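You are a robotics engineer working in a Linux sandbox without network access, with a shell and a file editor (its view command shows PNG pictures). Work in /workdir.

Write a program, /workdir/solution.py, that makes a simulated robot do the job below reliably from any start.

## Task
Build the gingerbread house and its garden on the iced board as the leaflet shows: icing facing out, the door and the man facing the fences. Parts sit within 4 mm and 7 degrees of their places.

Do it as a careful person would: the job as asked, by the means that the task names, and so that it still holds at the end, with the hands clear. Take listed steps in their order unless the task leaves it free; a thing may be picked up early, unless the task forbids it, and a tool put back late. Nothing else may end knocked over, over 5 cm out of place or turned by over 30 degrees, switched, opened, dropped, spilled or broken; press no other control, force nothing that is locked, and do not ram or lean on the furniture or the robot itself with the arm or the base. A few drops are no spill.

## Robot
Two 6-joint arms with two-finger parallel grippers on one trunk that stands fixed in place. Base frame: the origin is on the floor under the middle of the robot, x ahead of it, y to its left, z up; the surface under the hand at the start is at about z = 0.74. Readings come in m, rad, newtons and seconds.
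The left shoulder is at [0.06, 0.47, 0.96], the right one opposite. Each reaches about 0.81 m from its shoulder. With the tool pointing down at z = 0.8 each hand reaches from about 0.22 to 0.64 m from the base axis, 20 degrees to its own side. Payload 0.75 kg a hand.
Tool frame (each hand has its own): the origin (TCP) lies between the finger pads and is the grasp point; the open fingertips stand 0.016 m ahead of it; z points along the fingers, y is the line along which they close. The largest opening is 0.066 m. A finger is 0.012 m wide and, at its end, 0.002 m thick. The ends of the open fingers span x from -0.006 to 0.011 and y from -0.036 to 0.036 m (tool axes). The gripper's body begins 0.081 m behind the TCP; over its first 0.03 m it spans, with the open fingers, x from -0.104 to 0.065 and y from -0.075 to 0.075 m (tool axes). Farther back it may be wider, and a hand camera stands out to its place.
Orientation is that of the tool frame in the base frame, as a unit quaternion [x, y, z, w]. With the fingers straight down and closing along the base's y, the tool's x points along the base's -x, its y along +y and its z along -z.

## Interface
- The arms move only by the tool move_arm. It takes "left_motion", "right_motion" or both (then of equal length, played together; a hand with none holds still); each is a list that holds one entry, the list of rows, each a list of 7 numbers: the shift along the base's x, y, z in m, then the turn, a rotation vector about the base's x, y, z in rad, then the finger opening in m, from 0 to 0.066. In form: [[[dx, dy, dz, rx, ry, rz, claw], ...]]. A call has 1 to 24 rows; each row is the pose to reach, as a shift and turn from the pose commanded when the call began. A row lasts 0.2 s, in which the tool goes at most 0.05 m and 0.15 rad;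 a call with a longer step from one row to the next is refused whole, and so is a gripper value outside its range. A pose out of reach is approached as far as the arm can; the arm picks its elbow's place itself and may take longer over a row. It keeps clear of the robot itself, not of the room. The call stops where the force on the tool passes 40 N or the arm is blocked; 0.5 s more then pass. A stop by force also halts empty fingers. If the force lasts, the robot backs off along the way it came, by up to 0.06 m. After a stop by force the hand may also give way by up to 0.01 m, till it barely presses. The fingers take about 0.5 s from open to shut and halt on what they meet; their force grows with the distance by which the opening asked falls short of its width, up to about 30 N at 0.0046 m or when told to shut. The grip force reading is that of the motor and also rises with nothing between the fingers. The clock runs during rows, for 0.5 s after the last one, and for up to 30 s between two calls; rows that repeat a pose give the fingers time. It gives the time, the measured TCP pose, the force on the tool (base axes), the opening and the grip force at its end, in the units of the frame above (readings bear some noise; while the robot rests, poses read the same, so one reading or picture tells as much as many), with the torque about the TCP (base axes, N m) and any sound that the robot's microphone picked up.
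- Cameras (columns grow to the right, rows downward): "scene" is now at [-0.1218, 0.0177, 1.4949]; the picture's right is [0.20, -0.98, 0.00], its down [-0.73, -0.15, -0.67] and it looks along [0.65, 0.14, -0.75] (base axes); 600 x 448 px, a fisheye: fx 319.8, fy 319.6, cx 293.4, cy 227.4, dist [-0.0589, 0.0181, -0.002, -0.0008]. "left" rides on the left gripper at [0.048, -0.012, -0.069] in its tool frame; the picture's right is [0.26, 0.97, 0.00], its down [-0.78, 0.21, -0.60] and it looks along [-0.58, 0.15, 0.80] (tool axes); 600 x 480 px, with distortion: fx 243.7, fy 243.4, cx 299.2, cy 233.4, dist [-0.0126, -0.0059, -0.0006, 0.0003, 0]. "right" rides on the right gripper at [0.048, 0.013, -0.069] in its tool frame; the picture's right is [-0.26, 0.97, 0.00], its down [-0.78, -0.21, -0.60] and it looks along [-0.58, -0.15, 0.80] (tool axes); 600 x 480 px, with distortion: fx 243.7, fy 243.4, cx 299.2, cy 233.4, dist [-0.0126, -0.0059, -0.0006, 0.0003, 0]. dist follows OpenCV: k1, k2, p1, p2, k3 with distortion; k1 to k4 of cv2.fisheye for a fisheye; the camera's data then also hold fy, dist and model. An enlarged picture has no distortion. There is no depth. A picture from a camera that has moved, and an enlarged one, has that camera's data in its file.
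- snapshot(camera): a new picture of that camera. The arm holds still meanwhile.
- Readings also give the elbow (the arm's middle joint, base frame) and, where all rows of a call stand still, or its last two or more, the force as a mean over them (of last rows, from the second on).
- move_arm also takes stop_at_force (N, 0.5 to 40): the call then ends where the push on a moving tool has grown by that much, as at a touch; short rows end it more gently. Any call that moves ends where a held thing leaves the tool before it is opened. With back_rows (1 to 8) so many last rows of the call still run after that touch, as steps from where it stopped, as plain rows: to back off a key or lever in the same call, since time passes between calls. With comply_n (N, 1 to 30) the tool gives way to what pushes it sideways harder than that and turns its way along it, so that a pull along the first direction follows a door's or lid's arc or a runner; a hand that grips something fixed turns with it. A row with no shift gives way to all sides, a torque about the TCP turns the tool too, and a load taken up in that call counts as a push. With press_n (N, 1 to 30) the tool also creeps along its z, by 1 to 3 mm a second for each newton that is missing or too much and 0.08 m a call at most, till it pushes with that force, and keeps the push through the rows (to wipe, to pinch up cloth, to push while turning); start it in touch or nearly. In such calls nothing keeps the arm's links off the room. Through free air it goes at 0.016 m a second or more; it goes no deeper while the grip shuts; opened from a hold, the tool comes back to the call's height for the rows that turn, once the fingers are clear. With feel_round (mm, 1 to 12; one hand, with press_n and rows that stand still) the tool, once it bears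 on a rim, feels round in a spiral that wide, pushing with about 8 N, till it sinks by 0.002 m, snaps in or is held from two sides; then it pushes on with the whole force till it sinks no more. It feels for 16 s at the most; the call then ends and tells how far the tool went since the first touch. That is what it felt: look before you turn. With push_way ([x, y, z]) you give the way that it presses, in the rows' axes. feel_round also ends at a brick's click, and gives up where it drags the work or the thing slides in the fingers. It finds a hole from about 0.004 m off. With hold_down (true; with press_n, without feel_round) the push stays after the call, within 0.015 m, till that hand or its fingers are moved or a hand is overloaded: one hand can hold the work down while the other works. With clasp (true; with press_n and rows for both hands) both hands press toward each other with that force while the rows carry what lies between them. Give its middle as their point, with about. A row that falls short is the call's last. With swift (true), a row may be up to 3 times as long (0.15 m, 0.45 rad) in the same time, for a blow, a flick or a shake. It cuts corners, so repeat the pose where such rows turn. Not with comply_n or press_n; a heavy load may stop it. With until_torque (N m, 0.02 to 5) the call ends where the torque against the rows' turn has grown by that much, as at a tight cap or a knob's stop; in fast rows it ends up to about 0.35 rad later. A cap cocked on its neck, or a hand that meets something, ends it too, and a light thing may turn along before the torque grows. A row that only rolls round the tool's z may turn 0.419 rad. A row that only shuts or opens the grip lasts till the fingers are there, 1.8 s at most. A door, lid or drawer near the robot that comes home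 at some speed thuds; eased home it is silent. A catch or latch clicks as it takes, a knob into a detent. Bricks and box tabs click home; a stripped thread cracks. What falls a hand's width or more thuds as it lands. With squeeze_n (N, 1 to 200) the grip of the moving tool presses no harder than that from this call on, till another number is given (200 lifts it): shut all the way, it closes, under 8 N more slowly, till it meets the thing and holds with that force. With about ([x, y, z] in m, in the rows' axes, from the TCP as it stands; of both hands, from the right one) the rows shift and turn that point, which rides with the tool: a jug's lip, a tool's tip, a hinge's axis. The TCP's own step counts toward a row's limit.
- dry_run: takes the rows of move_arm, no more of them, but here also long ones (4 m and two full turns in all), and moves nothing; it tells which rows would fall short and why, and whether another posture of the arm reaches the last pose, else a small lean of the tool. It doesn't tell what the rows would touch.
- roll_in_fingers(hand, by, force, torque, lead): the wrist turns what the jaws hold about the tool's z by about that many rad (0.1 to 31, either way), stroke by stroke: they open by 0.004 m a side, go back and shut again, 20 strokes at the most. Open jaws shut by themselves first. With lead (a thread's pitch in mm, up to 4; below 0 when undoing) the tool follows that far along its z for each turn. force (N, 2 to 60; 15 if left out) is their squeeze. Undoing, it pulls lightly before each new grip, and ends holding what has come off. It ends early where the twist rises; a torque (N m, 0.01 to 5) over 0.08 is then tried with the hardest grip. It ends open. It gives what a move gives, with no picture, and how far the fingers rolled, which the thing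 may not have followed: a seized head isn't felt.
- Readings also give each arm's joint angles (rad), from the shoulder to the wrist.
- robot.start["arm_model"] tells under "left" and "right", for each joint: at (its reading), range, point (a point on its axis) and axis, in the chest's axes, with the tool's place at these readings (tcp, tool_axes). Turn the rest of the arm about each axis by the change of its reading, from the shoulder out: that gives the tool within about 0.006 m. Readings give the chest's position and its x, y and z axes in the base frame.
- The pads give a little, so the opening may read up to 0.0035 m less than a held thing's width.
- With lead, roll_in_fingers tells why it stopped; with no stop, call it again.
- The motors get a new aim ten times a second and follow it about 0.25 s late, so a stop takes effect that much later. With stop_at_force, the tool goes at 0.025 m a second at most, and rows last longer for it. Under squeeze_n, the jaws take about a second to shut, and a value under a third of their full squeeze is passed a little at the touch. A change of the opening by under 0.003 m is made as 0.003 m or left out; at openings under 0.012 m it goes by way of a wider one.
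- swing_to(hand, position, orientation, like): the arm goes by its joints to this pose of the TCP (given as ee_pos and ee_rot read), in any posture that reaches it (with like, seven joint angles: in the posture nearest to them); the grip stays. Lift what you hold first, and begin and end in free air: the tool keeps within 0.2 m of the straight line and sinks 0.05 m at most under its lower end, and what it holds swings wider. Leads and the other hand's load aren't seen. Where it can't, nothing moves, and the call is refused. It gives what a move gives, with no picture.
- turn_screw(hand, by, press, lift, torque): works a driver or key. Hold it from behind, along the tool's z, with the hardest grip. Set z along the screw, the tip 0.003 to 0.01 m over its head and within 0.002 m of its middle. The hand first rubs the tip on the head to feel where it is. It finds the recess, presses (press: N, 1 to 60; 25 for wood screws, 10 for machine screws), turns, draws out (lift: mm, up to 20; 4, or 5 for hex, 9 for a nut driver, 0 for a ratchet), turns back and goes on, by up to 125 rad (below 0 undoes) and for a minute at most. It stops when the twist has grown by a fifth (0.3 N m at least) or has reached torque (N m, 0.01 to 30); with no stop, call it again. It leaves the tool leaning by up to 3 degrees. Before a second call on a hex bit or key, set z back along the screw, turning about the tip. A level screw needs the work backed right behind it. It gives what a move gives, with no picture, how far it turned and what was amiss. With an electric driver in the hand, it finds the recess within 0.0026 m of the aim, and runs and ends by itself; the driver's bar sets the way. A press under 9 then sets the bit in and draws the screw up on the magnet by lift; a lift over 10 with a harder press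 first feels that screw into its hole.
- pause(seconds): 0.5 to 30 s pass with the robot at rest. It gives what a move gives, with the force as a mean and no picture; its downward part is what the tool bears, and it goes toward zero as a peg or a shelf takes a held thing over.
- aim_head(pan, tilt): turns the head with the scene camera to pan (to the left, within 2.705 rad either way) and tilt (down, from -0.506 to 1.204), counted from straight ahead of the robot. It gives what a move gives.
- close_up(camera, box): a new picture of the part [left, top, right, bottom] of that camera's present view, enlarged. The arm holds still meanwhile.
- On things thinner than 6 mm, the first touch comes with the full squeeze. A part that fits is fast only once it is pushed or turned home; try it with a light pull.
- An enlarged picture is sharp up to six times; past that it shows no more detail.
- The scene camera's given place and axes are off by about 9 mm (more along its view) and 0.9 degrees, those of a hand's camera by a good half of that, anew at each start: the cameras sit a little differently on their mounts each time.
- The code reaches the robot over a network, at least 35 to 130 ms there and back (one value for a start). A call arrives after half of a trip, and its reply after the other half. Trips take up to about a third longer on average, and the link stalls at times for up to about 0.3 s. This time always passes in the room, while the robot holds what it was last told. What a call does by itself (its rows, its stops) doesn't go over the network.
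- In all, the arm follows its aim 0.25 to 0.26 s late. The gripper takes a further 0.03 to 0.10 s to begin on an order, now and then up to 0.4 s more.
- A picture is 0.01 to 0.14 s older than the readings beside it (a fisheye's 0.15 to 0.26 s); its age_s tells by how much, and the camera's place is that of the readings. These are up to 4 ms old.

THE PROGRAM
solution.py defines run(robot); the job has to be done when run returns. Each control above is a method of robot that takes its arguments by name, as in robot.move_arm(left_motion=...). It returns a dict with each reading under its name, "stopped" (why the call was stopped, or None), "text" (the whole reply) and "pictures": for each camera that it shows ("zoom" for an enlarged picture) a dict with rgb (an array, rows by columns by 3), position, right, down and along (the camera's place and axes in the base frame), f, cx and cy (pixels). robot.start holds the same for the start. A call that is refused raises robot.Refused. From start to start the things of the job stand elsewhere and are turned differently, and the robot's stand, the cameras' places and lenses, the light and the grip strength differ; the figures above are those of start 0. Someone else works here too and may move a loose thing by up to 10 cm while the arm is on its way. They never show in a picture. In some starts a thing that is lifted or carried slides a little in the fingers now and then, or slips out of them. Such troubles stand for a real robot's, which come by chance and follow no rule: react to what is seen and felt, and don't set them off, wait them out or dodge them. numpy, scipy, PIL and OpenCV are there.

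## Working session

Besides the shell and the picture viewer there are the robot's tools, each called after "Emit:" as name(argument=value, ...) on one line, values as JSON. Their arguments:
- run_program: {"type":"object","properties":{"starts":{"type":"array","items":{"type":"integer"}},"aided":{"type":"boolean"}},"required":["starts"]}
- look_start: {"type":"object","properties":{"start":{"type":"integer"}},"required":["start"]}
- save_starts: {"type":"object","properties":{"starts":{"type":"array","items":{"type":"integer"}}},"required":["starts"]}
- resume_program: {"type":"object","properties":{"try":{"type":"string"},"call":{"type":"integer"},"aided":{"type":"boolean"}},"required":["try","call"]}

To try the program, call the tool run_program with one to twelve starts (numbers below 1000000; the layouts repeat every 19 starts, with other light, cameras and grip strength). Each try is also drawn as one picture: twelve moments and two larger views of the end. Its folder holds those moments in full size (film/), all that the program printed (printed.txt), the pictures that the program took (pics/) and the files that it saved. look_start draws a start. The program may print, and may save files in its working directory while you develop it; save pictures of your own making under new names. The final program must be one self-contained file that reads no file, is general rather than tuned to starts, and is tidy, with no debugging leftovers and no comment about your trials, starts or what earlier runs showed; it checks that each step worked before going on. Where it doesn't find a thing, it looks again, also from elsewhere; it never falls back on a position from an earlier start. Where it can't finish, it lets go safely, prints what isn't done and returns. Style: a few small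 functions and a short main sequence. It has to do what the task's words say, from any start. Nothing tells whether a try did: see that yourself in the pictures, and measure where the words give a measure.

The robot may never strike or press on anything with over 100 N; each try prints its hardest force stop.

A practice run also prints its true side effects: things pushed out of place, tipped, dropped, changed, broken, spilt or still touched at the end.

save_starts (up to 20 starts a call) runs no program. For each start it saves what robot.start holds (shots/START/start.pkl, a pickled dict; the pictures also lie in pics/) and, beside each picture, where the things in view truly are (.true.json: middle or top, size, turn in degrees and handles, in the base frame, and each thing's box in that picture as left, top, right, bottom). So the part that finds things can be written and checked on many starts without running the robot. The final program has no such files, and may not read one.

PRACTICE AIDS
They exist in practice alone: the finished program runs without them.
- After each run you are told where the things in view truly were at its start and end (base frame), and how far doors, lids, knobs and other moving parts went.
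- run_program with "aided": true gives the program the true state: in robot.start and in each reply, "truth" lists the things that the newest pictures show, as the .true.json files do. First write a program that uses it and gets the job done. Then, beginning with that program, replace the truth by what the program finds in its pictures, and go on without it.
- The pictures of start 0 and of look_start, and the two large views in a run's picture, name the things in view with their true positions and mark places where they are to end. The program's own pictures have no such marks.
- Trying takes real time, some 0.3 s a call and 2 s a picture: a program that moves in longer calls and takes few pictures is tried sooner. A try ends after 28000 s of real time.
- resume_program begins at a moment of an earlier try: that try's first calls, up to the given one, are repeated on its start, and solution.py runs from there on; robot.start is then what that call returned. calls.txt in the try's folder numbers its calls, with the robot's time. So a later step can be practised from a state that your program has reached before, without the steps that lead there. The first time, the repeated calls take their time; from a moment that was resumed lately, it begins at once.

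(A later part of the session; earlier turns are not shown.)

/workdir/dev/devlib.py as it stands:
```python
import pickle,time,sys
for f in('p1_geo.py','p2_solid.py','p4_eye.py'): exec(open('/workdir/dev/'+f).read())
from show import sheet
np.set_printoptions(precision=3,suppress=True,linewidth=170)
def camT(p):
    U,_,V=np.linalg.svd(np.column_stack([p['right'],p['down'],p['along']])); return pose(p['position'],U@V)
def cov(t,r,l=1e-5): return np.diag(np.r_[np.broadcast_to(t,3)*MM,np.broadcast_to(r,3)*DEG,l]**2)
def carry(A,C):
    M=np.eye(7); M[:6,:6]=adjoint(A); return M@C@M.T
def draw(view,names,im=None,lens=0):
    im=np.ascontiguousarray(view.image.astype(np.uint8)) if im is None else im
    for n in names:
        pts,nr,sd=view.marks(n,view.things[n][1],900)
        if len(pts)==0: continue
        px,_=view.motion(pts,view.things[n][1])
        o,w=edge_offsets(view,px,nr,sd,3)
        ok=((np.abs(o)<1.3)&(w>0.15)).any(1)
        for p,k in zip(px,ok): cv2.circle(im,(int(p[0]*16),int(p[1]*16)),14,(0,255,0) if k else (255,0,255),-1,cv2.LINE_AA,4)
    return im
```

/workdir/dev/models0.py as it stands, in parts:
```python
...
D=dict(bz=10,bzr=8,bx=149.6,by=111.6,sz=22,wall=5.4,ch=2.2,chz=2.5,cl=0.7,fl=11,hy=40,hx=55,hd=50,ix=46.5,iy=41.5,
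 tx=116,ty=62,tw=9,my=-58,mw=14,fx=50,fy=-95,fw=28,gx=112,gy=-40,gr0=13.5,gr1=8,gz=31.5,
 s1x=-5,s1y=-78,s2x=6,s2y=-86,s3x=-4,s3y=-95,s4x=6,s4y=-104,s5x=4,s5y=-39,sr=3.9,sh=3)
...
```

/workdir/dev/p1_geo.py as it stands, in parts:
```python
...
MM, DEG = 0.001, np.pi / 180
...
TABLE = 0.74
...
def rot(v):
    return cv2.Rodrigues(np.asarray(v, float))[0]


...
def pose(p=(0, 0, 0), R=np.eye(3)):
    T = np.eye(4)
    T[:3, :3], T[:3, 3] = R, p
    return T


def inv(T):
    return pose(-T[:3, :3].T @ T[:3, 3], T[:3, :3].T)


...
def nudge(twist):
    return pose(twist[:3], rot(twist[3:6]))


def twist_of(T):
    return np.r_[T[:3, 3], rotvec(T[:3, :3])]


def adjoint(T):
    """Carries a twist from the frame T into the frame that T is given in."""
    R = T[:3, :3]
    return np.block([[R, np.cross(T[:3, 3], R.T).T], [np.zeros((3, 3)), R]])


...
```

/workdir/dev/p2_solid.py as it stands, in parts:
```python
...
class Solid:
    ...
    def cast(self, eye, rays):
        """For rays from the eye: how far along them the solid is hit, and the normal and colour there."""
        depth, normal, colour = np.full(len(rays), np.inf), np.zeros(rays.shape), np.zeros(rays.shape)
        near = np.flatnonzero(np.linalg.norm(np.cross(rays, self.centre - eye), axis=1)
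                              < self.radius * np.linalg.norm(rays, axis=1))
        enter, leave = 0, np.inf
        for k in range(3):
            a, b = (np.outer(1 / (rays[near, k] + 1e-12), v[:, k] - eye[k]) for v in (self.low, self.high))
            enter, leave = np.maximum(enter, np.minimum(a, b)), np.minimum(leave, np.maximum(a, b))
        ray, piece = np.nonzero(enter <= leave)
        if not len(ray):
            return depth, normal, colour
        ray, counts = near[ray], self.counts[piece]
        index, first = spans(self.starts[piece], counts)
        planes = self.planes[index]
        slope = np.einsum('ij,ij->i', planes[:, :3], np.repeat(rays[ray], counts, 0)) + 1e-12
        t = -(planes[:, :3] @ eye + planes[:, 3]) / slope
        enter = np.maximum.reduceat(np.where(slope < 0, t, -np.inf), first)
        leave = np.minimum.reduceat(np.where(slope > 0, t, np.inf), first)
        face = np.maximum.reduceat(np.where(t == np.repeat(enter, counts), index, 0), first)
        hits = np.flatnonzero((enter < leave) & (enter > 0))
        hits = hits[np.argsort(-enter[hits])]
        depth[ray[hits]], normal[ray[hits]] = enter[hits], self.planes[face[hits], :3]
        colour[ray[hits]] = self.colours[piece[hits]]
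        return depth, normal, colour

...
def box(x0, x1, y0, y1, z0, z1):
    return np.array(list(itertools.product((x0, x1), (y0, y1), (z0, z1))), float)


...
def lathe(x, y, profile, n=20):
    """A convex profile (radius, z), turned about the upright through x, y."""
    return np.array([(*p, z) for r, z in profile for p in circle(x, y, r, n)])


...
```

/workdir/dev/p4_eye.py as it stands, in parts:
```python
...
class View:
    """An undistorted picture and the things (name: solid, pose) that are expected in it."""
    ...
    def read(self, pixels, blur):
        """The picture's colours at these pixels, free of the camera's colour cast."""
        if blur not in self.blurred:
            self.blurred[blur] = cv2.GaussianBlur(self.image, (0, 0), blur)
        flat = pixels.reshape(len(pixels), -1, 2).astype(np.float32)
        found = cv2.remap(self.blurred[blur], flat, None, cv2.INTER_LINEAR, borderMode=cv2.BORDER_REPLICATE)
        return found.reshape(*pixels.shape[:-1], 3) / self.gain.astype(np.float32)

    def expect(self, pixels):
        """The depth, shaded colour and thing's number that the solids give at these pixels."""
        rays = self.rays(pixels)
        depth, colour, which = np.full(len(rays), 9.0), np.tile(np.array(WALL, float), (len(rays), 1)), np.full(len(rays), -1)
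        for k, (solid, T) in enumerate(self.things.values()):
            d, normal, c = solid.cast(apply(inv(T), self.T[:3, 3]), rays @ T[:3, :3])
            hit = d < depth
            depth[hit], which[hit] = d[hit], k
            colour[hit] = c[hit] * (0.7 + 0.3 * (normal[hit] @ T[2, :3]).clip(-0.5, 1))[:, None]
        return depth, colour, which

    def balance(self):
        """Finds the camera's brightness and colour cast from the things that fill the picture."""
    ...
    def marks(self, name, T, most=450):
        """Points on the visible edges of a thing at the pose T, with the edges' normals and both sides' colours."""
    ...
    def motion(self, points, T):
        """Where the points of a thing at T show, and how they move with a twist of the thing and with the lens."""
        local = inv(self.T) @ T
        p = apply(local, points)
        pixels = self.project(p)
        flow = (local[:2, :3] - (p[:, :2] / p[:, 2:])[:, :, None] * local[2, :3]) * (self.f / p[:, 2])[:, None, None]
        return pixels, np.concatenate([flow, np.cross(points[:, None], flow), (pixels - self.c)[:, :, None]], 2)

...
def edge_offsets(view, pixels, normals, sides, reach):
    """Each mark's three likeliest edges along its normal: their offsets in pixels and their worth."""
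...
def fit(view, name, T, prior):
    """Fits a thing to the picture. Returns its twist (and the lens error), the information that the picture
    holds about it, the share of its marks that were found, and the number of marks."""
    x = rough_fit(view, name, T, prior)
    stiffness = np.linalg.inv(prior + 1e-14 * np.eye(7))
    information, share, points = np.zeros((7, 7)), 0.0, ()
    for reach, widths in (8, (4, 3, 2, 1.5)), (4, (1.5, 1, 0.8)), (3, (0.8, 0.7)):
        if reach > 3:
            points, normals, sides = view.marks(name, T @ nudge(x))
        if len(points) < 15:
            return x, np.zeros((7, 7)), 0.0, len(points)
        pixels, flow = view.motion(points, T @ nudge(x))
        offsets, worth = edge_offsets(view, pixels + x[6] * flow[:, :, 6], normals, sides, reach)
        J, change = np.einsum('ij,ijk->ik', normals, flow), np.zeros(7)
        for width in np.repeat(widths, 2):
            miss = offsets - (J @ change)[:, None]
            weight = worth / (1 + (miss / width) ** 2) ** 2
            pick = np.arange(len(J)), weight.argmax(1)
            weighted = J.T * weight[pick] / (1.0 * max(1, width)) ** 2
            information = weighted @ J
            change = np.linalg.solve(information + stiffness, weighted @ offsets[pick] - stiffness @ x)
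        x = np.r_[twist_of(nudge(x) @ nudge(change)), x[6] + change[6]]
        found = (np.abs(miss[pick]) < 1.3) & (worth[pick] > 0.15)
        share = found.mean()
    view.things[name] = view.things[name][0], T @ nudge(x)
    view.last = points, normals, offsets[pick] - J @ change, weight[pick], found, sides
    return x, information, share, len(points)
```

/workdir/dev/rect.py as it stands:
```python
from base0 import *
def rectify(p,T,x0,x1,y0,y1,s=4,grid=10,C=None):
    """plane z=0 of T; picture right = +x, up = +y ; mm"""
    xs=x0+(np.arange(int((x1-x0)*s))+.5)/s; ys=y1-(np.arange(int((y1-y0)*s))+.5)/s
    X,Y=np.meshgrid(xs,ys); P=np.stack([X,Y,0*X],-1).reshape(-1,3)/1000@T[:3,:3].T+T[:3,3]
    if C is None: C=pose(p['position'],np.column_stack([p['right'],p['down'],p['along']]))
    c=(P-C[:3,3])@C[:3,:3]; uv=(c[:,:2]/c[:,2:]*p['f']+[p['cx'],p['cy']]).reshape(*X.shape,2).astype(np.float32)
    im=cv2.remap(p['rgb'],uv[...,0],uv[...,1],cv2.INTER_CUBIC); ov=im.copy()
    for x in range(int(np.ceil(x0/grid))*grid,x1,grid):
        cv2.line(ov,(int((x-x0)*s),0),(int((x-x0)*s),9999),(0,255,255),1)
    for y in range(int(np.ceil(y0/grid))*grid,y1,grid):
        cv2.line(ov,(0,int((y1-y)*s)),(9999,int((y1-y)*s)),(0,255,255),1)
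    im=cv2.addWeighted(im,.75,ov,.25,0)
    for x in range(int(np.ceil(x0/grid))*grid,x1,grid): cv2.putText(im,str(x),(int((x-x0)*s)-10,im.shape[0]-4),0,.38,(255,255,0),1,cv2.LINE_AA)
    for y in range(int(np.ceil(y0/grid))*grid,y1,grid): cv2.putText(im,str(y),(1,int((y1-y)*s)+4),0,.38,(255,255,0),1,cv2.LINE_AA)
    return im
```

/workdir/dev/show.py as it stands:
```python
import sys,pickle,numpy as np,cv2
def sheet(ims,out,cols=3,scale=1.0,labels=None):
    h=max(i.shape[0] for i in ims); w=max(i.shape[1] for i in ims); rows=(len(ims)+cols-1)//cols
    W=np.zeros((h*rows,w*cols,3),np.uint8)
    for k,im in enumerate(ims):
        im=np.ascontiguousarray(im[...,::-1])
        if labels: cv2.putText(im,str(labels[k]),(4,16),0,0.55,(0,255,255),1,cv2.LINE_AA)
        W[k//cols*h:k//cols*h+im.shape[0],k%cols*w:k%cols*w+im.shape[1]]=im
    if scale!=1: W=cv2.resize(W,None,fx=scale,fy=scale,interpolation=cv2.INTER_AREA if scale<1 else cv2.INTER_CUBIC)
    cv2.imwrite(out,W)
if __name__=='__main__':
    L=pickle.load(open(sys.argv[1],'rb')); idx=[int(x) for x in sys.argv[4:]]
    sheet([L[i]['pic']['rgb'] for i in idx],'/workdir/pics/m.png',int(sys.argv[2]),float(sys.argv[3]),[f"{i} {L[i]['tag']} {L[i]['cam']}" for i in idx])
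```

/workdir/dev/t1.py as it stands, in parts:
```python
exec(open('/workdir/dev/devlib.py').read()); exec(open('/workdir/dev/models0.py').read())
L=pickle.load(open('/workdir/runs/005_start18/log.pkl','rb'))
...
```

View /workdir/pics/m.png

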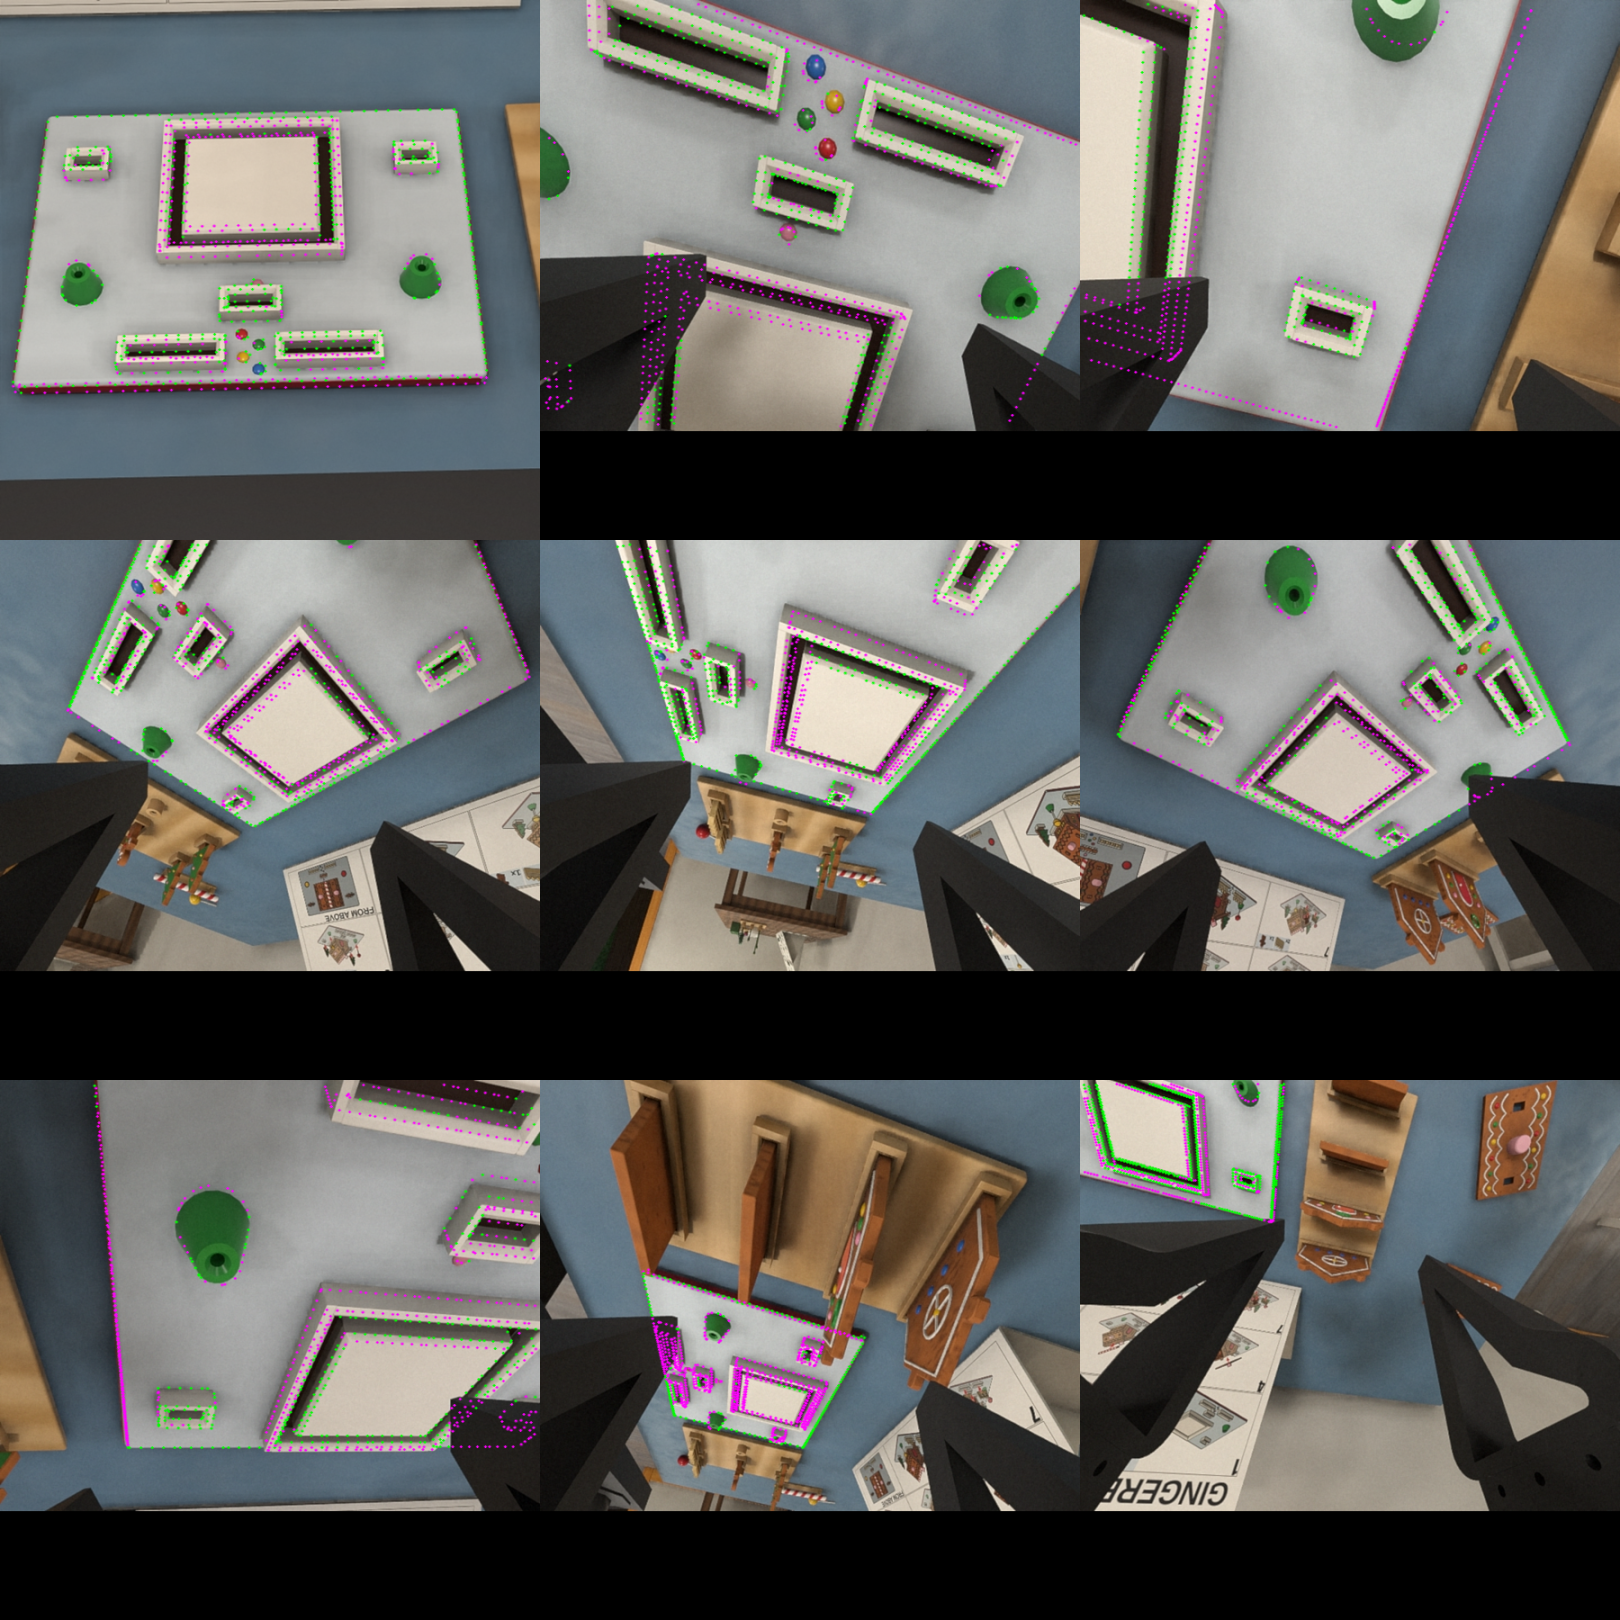

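```bash
cd /workdir/dev && cat > ba.py <<'E'
exec(open('/workdir/dev/devlib.py').read())
class BA:
    """objs: name -> dict(kind, T, C prior cov(6), T0, parent(optional cam-rigid)); pics: list of dict(p, T, T0, C, lens key, names)"""
    def __init__(s,D,kinds): s.D=D; s.D0=dict(D); s.kinds=kinds; s.objs={}; s.cams={}; s.pics=[]; s.lens={}; s.rebuild()
    def rebuild(s): s.S={k:Solid(f(s.D)) for k,f in s.kinds.items()}
    def obj(s,name,kind,T,C): s.objs[name]=dict(kind=kind,T=T,T0=T,C=C[:6,:6]+1e-14*np.eye(6))
    def cam(s,name,T,C): s.cams[name]=dict(T=T,T0=T,C=C[:6,:6])
    def pic(s,p,cam,lens,names,rigid=()):
        s.pics.append(dict(p=p,cam=cam,lens=lens,names=names,rigid=rigid)); s.lens.setdefault(lens,0.0)
    def view(s,P):
        T=s.cams[P['cam']]['T']
        th={'table':(s.S['table'],pose([0,0,TABLE]))}
        th.update({n:(s.S[s.objs[n]['kind']],s.objs[n]['T']) for n in P['names']})
        th.update({n:(s.S[s.objs[n]['kind']],T@s.objs[n]['T']@off) for n,off in P['rigid']})
        v=View(P['p'],T,th,s.lens[P['lens']]); v.balance(); return v
    def lock(s,P,name,C):
        v=s.view(P); T=v.things[name][1]
        x,I,sh,n=fit(v,name,T,carry(inv(T)@v.T,C)); c=s.cams[P['cam']]; c['T']=T@inv(v.things[name][1])@c['T']; return sh,n
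    def lock_obj(s,P,name,C):
        v=s.view(P); T=v.things[name][1]
        x,I,sh,n=fit(v,name,T,C); s.objs[name]['T']=v.things[name][1]; return sh,n
    def step(s,free,reach=4,width=1.5,sig=3.0,lens_sig=0.01,verbose=False):
        idx={}; n=0
        for k in free: idx['d',k]=n; n+=1
        for k in s.lens: idx['l',k]=n; n+=1
        for k in s.objs: idx['o',k]=n; n+=6
        for k in s.cams: idx['c',k]=n; n+=6
        dC={}
        for kind,f in s.kinds.items():
            base=s.S[kind].corners; dC[kind]=[]
            for k in free:
                d=(np.vstack([np.asarray(p,float) for p,_ in f({**s.D,k:s.D[k]+0.01})])*MM-base)/0.01
                if np.abs(d).max()>1e-9: dC[kind].append((idx['d',k],d))
        rows=[]; stats={}
        for P in s.pics:
            v=s.view(P); P['gain']=v.gain
            for name,off in [(n_,None) for n_ in P['names']]+list(P['rigid']):
                T=v.things[name][1]; kind=s.objs[name]['kind']
                pts,nr,sd=v.marks(name,T,700)
                if len(pts)<15: continue
                ends,part=v.source; px,flow=v.motion(pts,T); o,w=edge_offsets(v,px,nr,sd,reach)
                J=np.einsum('ij,ijk->ik',nr,flow)
                cols=[idx['l',P['lens']]]+list(range(idx['o',name],idx['o',name]+6)); Js=[J[:,6:],J[:,:6] if off is None else J[:,:6]@adjoint(inv(off))]
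                if off is None: cols+=list(range(idx['c',P['cam']],idx['c',P['cam']]+6)); Js.append(-J[:,:6]@adjoint(inv(T)@v.T))
                for c,d in dC[kind]:
                    cols.append(c); Js.append(np.einsum('ij,ij->i',J[:,:3],d[ends[:,0]]*(1-part)+d[ends[:,1]]*part)[:,None])
                rows.append((np.array(cols),np.hstack(Js),o,w,kind))
        H0=np.zeros((n,n)); g0=np.zeros(n)
        for k in free: i=idx['d',k]; H0[i,i]=1/sig**2; g0[i]=(s.D0[k]-s.D[k])/sig**2
        for k in s.lens: i=idx['l',k]; H0[i,i]=1/lens_sig**2; g0[i]=-s.lens[k]/lens_sig**2
        for t,dd in(('o',s.objs),('c',s.cams)):
            for k,o in dd.items():
                i=idx[t,k]; W=np.linalg.inv(o['C']); H0[i:i+6,i:i+6]=W; g0[i:i+6]=-W@twist_of(inv(o['T0'])@o['T'])
        x=np.zeros(n)
        for it in range(6):
            H=H0.copy(); g=g0.copy(); stats={}
            for cols,J,o,w,kind in rows:
                m=o-(J@x[cols])[:,None]; ww=w/(1+(m/width)**2)**2; pk=np.arange(len(J)),ww.argmax(1)
                JW=J.T*ww[pk]; H[np.ix_(cols,cols)]+=JW@J; g[cols]+=JW@o[pk]
                stats.setdefault(kind,[]).append(np.where(w[pk]>0.15,m[pk],9))
            x=np.linalg.solve(H,g)
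        sd=np.sqrt(np.diag(np.linalg.inv(H)))
        for k in free: s.D[k]+=x[idx['d',k]]
        for k in s.lens: s.lens[k]+=x[idx['l',k]]
        for t,dd in(('o',s.objs),('c',s.cams)):
            for k,o in dd.items(): o['T']=o['T']@nudge(x[idx[t,k]:idx[t,k]+6])
        s.rebuild()
        st={k:np.concatenate(v) for k,v in stats.items()}
        print(' '.join(f"{k}:{(abs(v)<1.3).mean():.2f}/{v[abs(v)<1.3].std():.2f}" for k,v in st.items()))
        if verbose:
            print(' '.join(f"{k}={s.D[k]:.2f}"+(f"(±{sd[idx['d',k]]:.1f})" if sd[idx['d',k]]>0.15 else '') for k in free))
            print('lens',{k:round(float(v),4) for k,v in s.lens.items()})
E
cat > t2.py <<'E'
exec(open('/workdir/dev/ba.py').read()); exec(open('/workdir/dev/models0.py').read())
D.update(hd=53,hy=38,iy=44,sz=22.5)
L=pickle.load(open('/workdir/runs/005_start18/log.pkl','rb'))
b=BA(D,dict(board=board,table=table))
b.obj('board','board',pose([0.392,0.028,TABLE],rot(-Z*np.pi/2)),cov(0.001,0.001))
for i in (1,7,8,9,10,21,22,11,12):
    p=L[i]['pic']; b.cam(i,camT(p),cov(10,3)); b.pic(p,i,L[i]['cam'],['board']); print(b.lock(b.pics[-1],'board',cov(9,1) if i==1 else cov(8,2.5)),end=' ')
free=[k for k in D if k not in('bx','fw','cl') ]
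for r,w in((10,5),(8,4),(6,3),(5,2),(4,1.5),(4,1),(3,1),(3,0.8)): b.step(free,r,w,verbose=w<0.9)
for k,c in b.cams.items():
    e=twist_of(inv(c['T0'])@c['T']); print(k,e[:3]*1000,e[3:]/DEG)
pickle.dump((b.D,b.cams,b.lens),open('ba2.pkl','wb'))
sheet([draw(b.view(b.pics[i]),['board']) for i in(0,1,4,6)],'/workdir/pics/m.png',2,1.2)
E
timeout 200 python3 t2.py
```

```text
(np.float64(0.6), 450) (np.float64(0.5377777777777778), 450) (np.float64(0.32222222222222224), 450) (np.float64(0.5088888888888888), 450) (np.float64(0.5644444444444444), 450) (np.float64(0.5511111111111111), 450) (np.float64(0.3488888888888889), 450) (np.float64(0.5911111111111111), 450) (np.float64(0.6066666666666667), 450) board:0.61/0.63
board:0.63/0.61
board:0.65/0.58
board:0.66/0.56
board:0.67/0.52
board:0.67/0.50
board:0.70/0.50
board:0.70/0.47
bz=10.13(±0.2) bzr=10.12(±0.2) by=111.93 sz=24.40(±0.2) wall=5.31 ch=-0.71 chz=2.50(±3.0) fl=12.25(±0.2) hy=34.76 hx=55.63 hd=50.83 ix=45.81 iy=40.78 tx=115.04 ty=60.01 tw=9.04 my=-58.13 mw=14.01 fx=50.12 fy=-94.19 gx=112.01 gy=-40.08 gr0=13.25 gr1=8.08(±0.2) gz=30.39(±0.4) s1x=-5.89(±0.2) s1y=-78.30(±0.2) s2x=5.14(±0.2) s2y=-86.33(±0.2) s3x=-4.92(±0.2) s3y=-95.27(±0.2) s4x=5.19(±0.2) s4y=-104.46(±0.2) s5x=4.24(±0.3) s5y=-39.89(±0.3) sr=4.04 sh=5.31(±0.4)
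lens {'scene': -0.0104, 'left': -0.0028, 'right': -0.0004}
1 [ 5.328  6.591 -2.131] [-1.06   0.702  1.026]
7 [1.409 4.683 2.045] [-0.097  1.06  -1.085]
8 [0.515 4.133 0.684] [-0.612  1.41  -1.026]
9 [1.817 4.089 1.398] [-0.291  1.307 -0.759]
10 [2.579 4.468 0.071] [-0.118  1.394 -0.789]
21 [-6.788 -3.101  8.172] [ 2.102 -2.54   2.796]
22 [-10.576   0.466  16.828] [ 0.354 -4.755  1.334]
11 [-5.178  2.466 -8.634] [-1.296  2.496 -0.758]
12 [ 0.431  1.615 -1.635] [-0.829  1.277 -1.244]
```

View /workdir/pics/m.png

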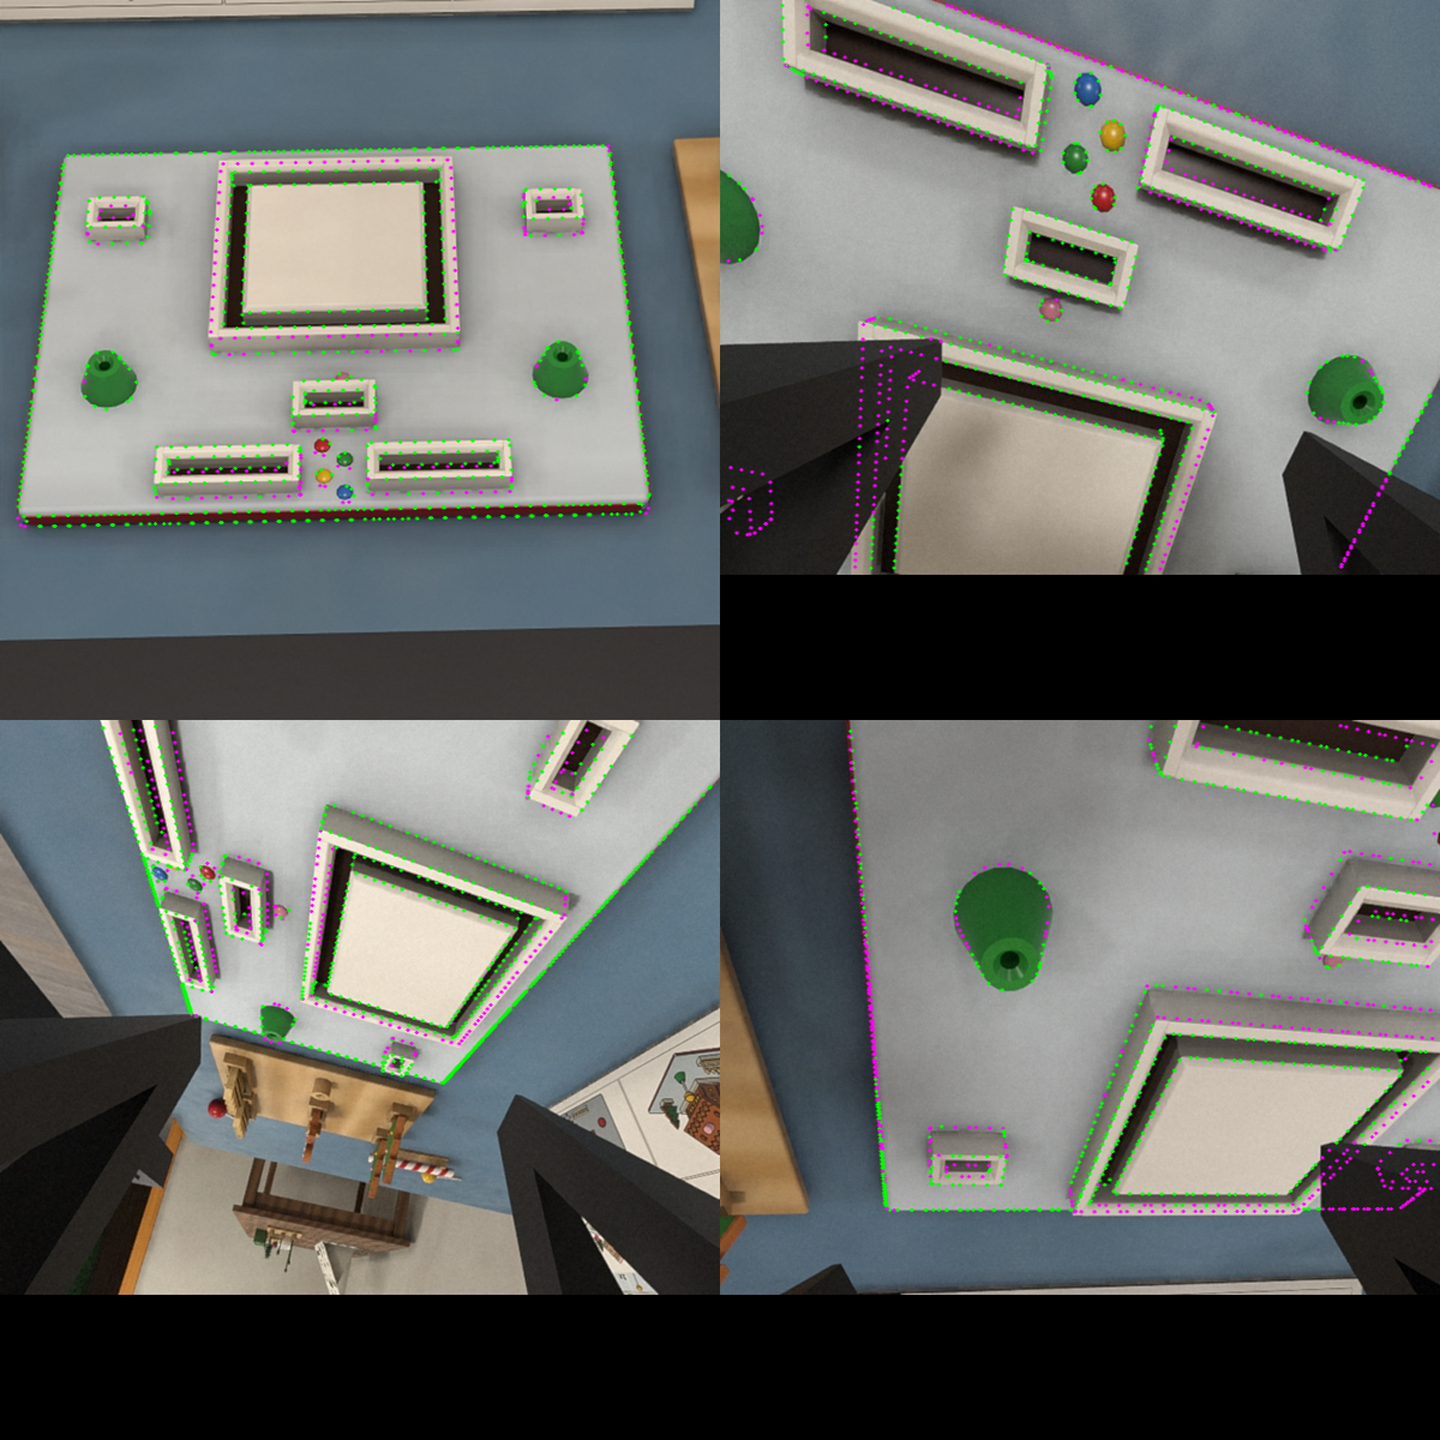

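```bash
cd /workdir/dev && python3 - <<'E'
import pickle,cv2,numpy as np
from show import sheet
L=pickle.load(open('/workdir/runs/005_start18/log.pkl','rb'))
def crop(i,x,y,w=150,h=110,s=4,g=1.0): return cv2.resize(L[i]['pic']['rgb'][y:y+h,x:x+w],None,fx=s,fy=s,interpolation=cv2.INTER_CUBIC)
sheet([crop(8,210,300),crop(8,40,0),crop(22,450,0),crop(22,330,210),crop(22,170,120),crop(22,115,320),crop(7,290,310),crop(7,470,280),crop(13,40,110)],'/workdir/pics/m.png',3,0.9)
E
```

```text
(no output)
```

View /workdir/pics/m.png

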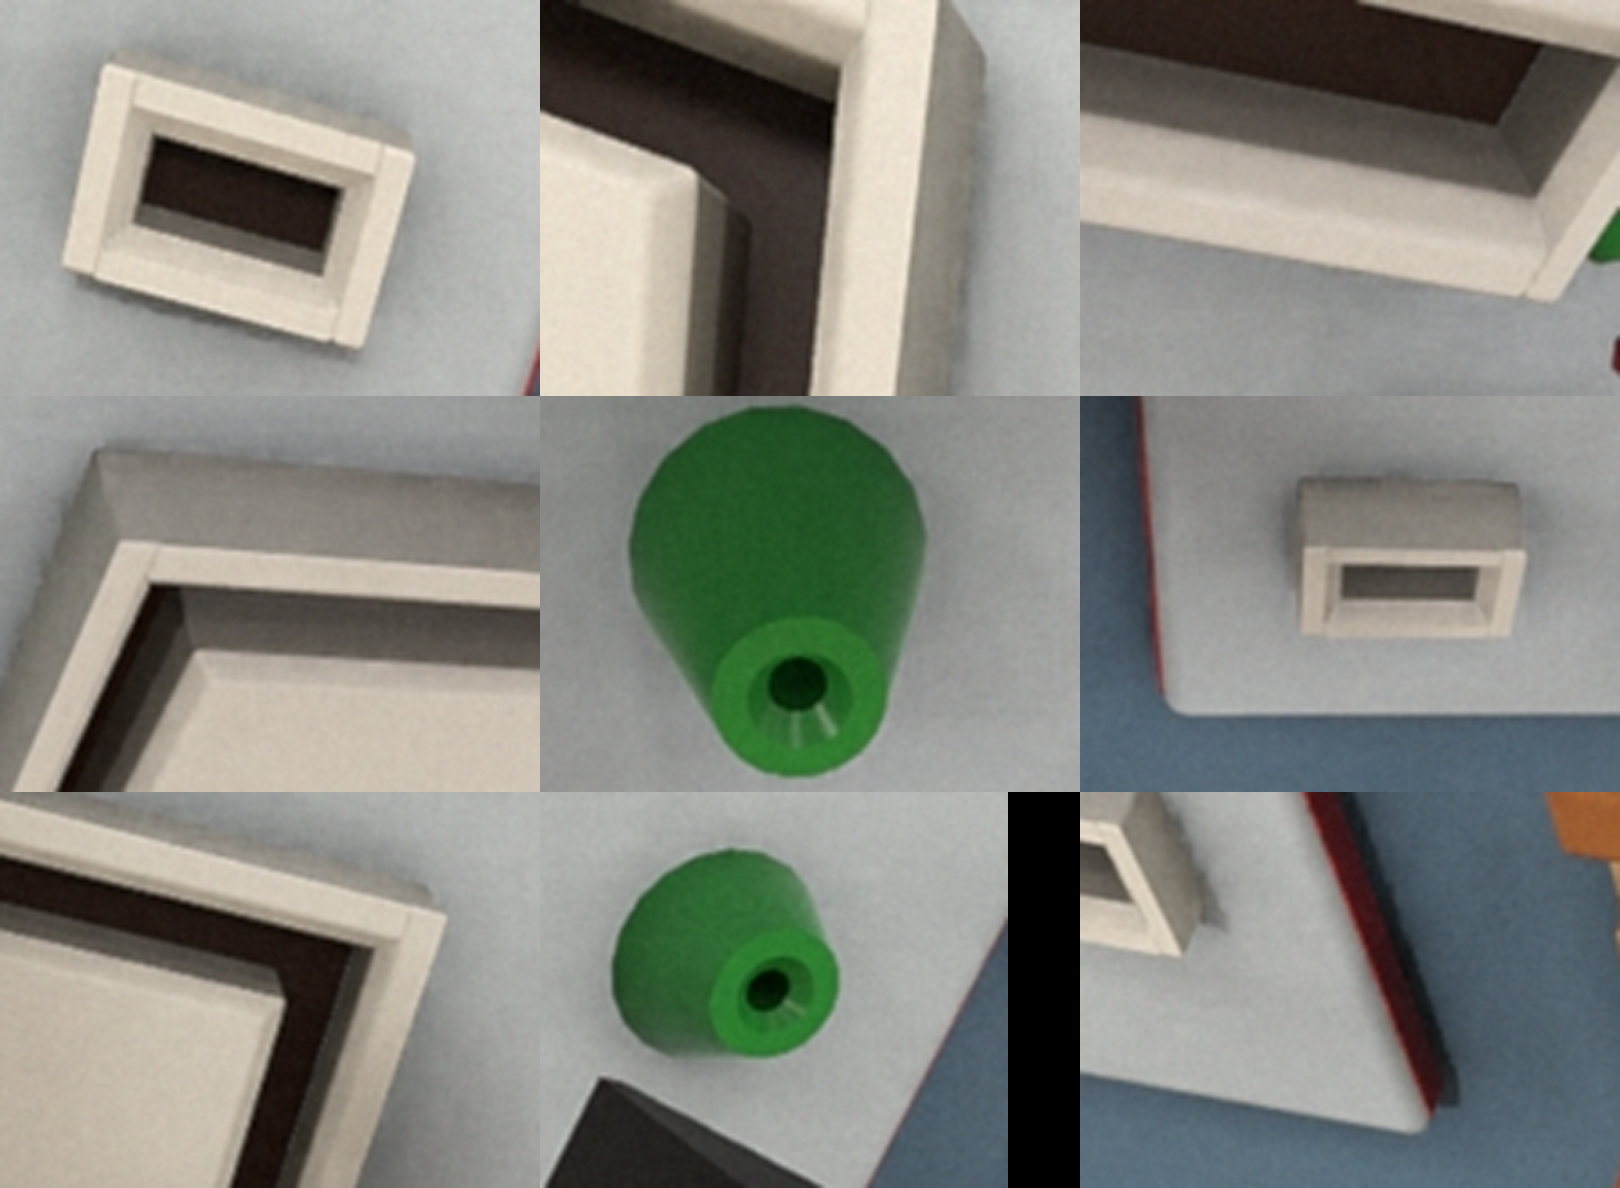

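```bash
cd /workdir/dev && sed -i 's/(0.7 + 0.3 \* (normal\[hit\] @ T\[2, :3\]).clip(-0.5, 1))/(0.65 + 0.7 * (normal[hit] @ T[2, :3]).clip(-0.2, 0.5))/' p4_eye.py && cat > models0.py <<'E'
WALL,CLOTH,PLATE,ICING,DARK,RIBBON=(170,165,155),(88,113,136),(200,203,205),(236,228,214),(45,32,30),(165,35,48)
GREEN,BISCUIT,WOOD,WAFER,PINK,RED,YELLOW,BLACK,BLUE=(45,130,48),(178,104,55),(205,165,108),(200,170,100),(238,175,190),(185,28,35),(220,170,25),(42,42,42),(45,95,180)
D=dict(bz=10,bzr=8,bzr0=0.5,brd=1.5,bx=149.4,by=111.4,rb=0.3,sz=23,wall=5.3,ch=2.5,chz=3,cl=0.7,fl=11,hy=35,hx=55.5,hd=50.5,ix=45.8,iy=40.8,hwall=7,hsz=23,isz=23,ich=2.5,ichz=3,hchz=3,hch=2.5,
 tx=115,ty=60,tw=9,my=-58,mw=14,fx=50,fy=-94,fw=28,gx=112,gy=-40,gr0=13.25,gr1=8,gz=31,
 s1x=-6,s1y=-78,s2x=5,s2y=-86,s3x=-5,s3y=-95,s4x=5,s4y=-104,s5x=4,s5y=-40,sr=4,sh=4)
def socket(D,x,y,a,b,colour,floor,h=''):
    a,b=a+D['cl'],b+D['cl']; top=D[h+'sz']
    prof=[(0,D['bz']),(0,top-D[h+'chz']),(D[h+'ch'],top),(D[h+'wall'],top),(D[h+'wall'],D['bz'])]
    cs=[(1,1),(1,-1),(-1,-1),(-1,1),(1,1)]
    out=[(np.array([(x+i*(a+o),y+j*(b+o),z) for o,z in prof for i,j in pr]),colour) for pr in zip(cs,cs[1:])]
    return out+[(box(x-a,x+a,y-b,y+b,D['bz']-1,D['fl']),floor)]
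def sweet(x,y,z,r,h): return lathe(x,y,[(0.8*r,z),(r,z+0.35*h),(0.75*r,z+0.75*h),(0.3*r,z+h)],12)
def board(D):
    P=[(np.vstack([box(-D['bx']+o,D['bx']-o,-D['by']+o,D['by']-o,0,z) for o,z in((0,D['bz']-D['brd']),(D['brd'],D['bz']))]),PLATE),
       (box(-D['bx']-D['rb'],D['bx']+D['rb'],-108,108,D['bzr0'],D['bzr']),RIBBON),(box(-146,146,-D['by']-D['rb'],D['by']+D['rb'],D['bzr0'],D['bzr']),RIBBON)]
    P+=socket(D,0,D['hy'],D['hx'],D['hd'],ICING,DARK,'h')+socket(D,0,D['my'],D['mw'],4,ICING,DARK)
    P.append((np.vstack([box(-D['ix']+o,D['ix']-o,D['hy']-D['iy']+o,D['hy']+D['iy']-o,D['bz'],z) for o,z in((0,D['isz']-D['ichz']),(D['ich'],D['isz']))]),ICING))
    for s in(1,-1):
        P+=socket(D,s*D['tx'],D['ty'],D['tw'],4,ICING,DARK)+socket(D,s*D['fx'],D['fy'],D['fw'],4,ICING,DARK)
        P.append((lathe(s*D['gx'],D['gy'],[(D['gr0'],D['bz']),(D['gr1'],D['gz'])]),GREEN))
    for k,c in enumerate((RED,GREEN,YELLOW,BLUE,PINK)):
        P.append((sweet(D[f's{k+1}x'],D[f's{k+1}y'],D['bz'],D['sr'],D['sh']),c))
    return P
def table(D): return [(box(150,1050,-800,800,-30,0),CLOTH)]
E
sed -i '/^D.update/d; s/^free=.*/free=[k for k in D if k not in("ch","hch","ich","brd","rb")]/; s/((10,5),(8,4),(6,3),/((6,3),/; s/^sheet.*//; s/^    e=twist_of.*/    pass/; s/; print(b.lock(\(.*\)),end=. .)/; b.lock(\1)/' t2.py && timeout 200 python3 t2.py && cat > t3.py <<'E'
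exec(open('/workdir/dev/devlib.py').read())
from rect import rectify
L=pickle.load(open('/workdir/runs/005_start18/log.pkl','rb'))
D,cams,lens=pickle.load(open('ba2.pkl','rb')); C=cams[1]['T']
def P(i): p=dict(L[i]['pic']); p['f']*=1+lens['scene']; return p
def face(x,y,z,yaw): return pose([x,y,z],rot(Z*yaw*DEG))@pose([0,-0.004,0],rot(X*np.pi/2))
a=rectify(P(2),face(0.455,0.287,0.751,-89),-65,65,-10,130,5,C=C)
b=rectify(P(2),face(0.526,0.289,0.751,-89),-65,65,-10,130,5,C=C)
c=rectify(P(2),face(0.316,0.284,0.751,-89),-55,55,-10,80,5,C=C)
d=rectify(P(3),face(0.484,-0.204,0.751,-88),-35,35,-10,95,6.5,C=C)
e=rectify(P(3),face(0.4,-0.248,0.751,-88),-35,35,-10,95,6.5,C=C)
f=rectify(P(3),face(0.314,-0.209,0.751,-88),-40,40,-10,60,8,C=C)
sheet([a,b,c,d,e,f],'/workdir/pics/m.png',3,0.95)
E
timeout 100 python3 t3.py
```

```text
board:0.80/0.40
board:0.83/0.38
board:0.82/0.38
board:0.84/0.38
board:0.81/0.38
board:0.83/0.38
bz=10.15(±1.1) bzr=8.03(±1.1) bzr0=0.50(±3.0) bx=150.26(±0.8) by=112.01(±0.6) sz=22.55(±1.1) wall=5.48 chz=2.30 cl=0.51 fl=10.66(±1.1) hy=35.15(±0.2) hx=55.24(±0.3) hd=50.19(±0.3) ix=46.75(±0.3) iy=41.64(±0.2) hwall=7.02 hsz=24.78(±1.1) isz=25.01(±1.1) ichz=2.68(±0.2) hchz=2.58 tx=115.50(±0.6) ty=60.36(±0.3) tw=9.06 my=-58.19(±0.3) mw=14.03 fx=50.27(±0.3) fy=-94.37(±0.5) fw=28.12 gx=112.50(±0.6) gy=-40.05(±0.2) gr0=13.80 gr1=7.88(±0.2) gz=28.86(±1.1) s1x=-6.05(±0.2) s1y=-78.33(±0.5) s2x=4.98(±0.2) s2y=-86.31(±0.5) s3x=-5.01(±0.2) s3y=-95.34(±0.5) s4x=5.08(±0.2) s4y=-104.36(±0.6) s5x=4.01(±0.3) s5y=-40.16(±0.4) sr=4.08 sh=1.66(±0.5)
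lens {'scene': -0.0087, 'left': -0.0011, 'right': -0.0006}
```

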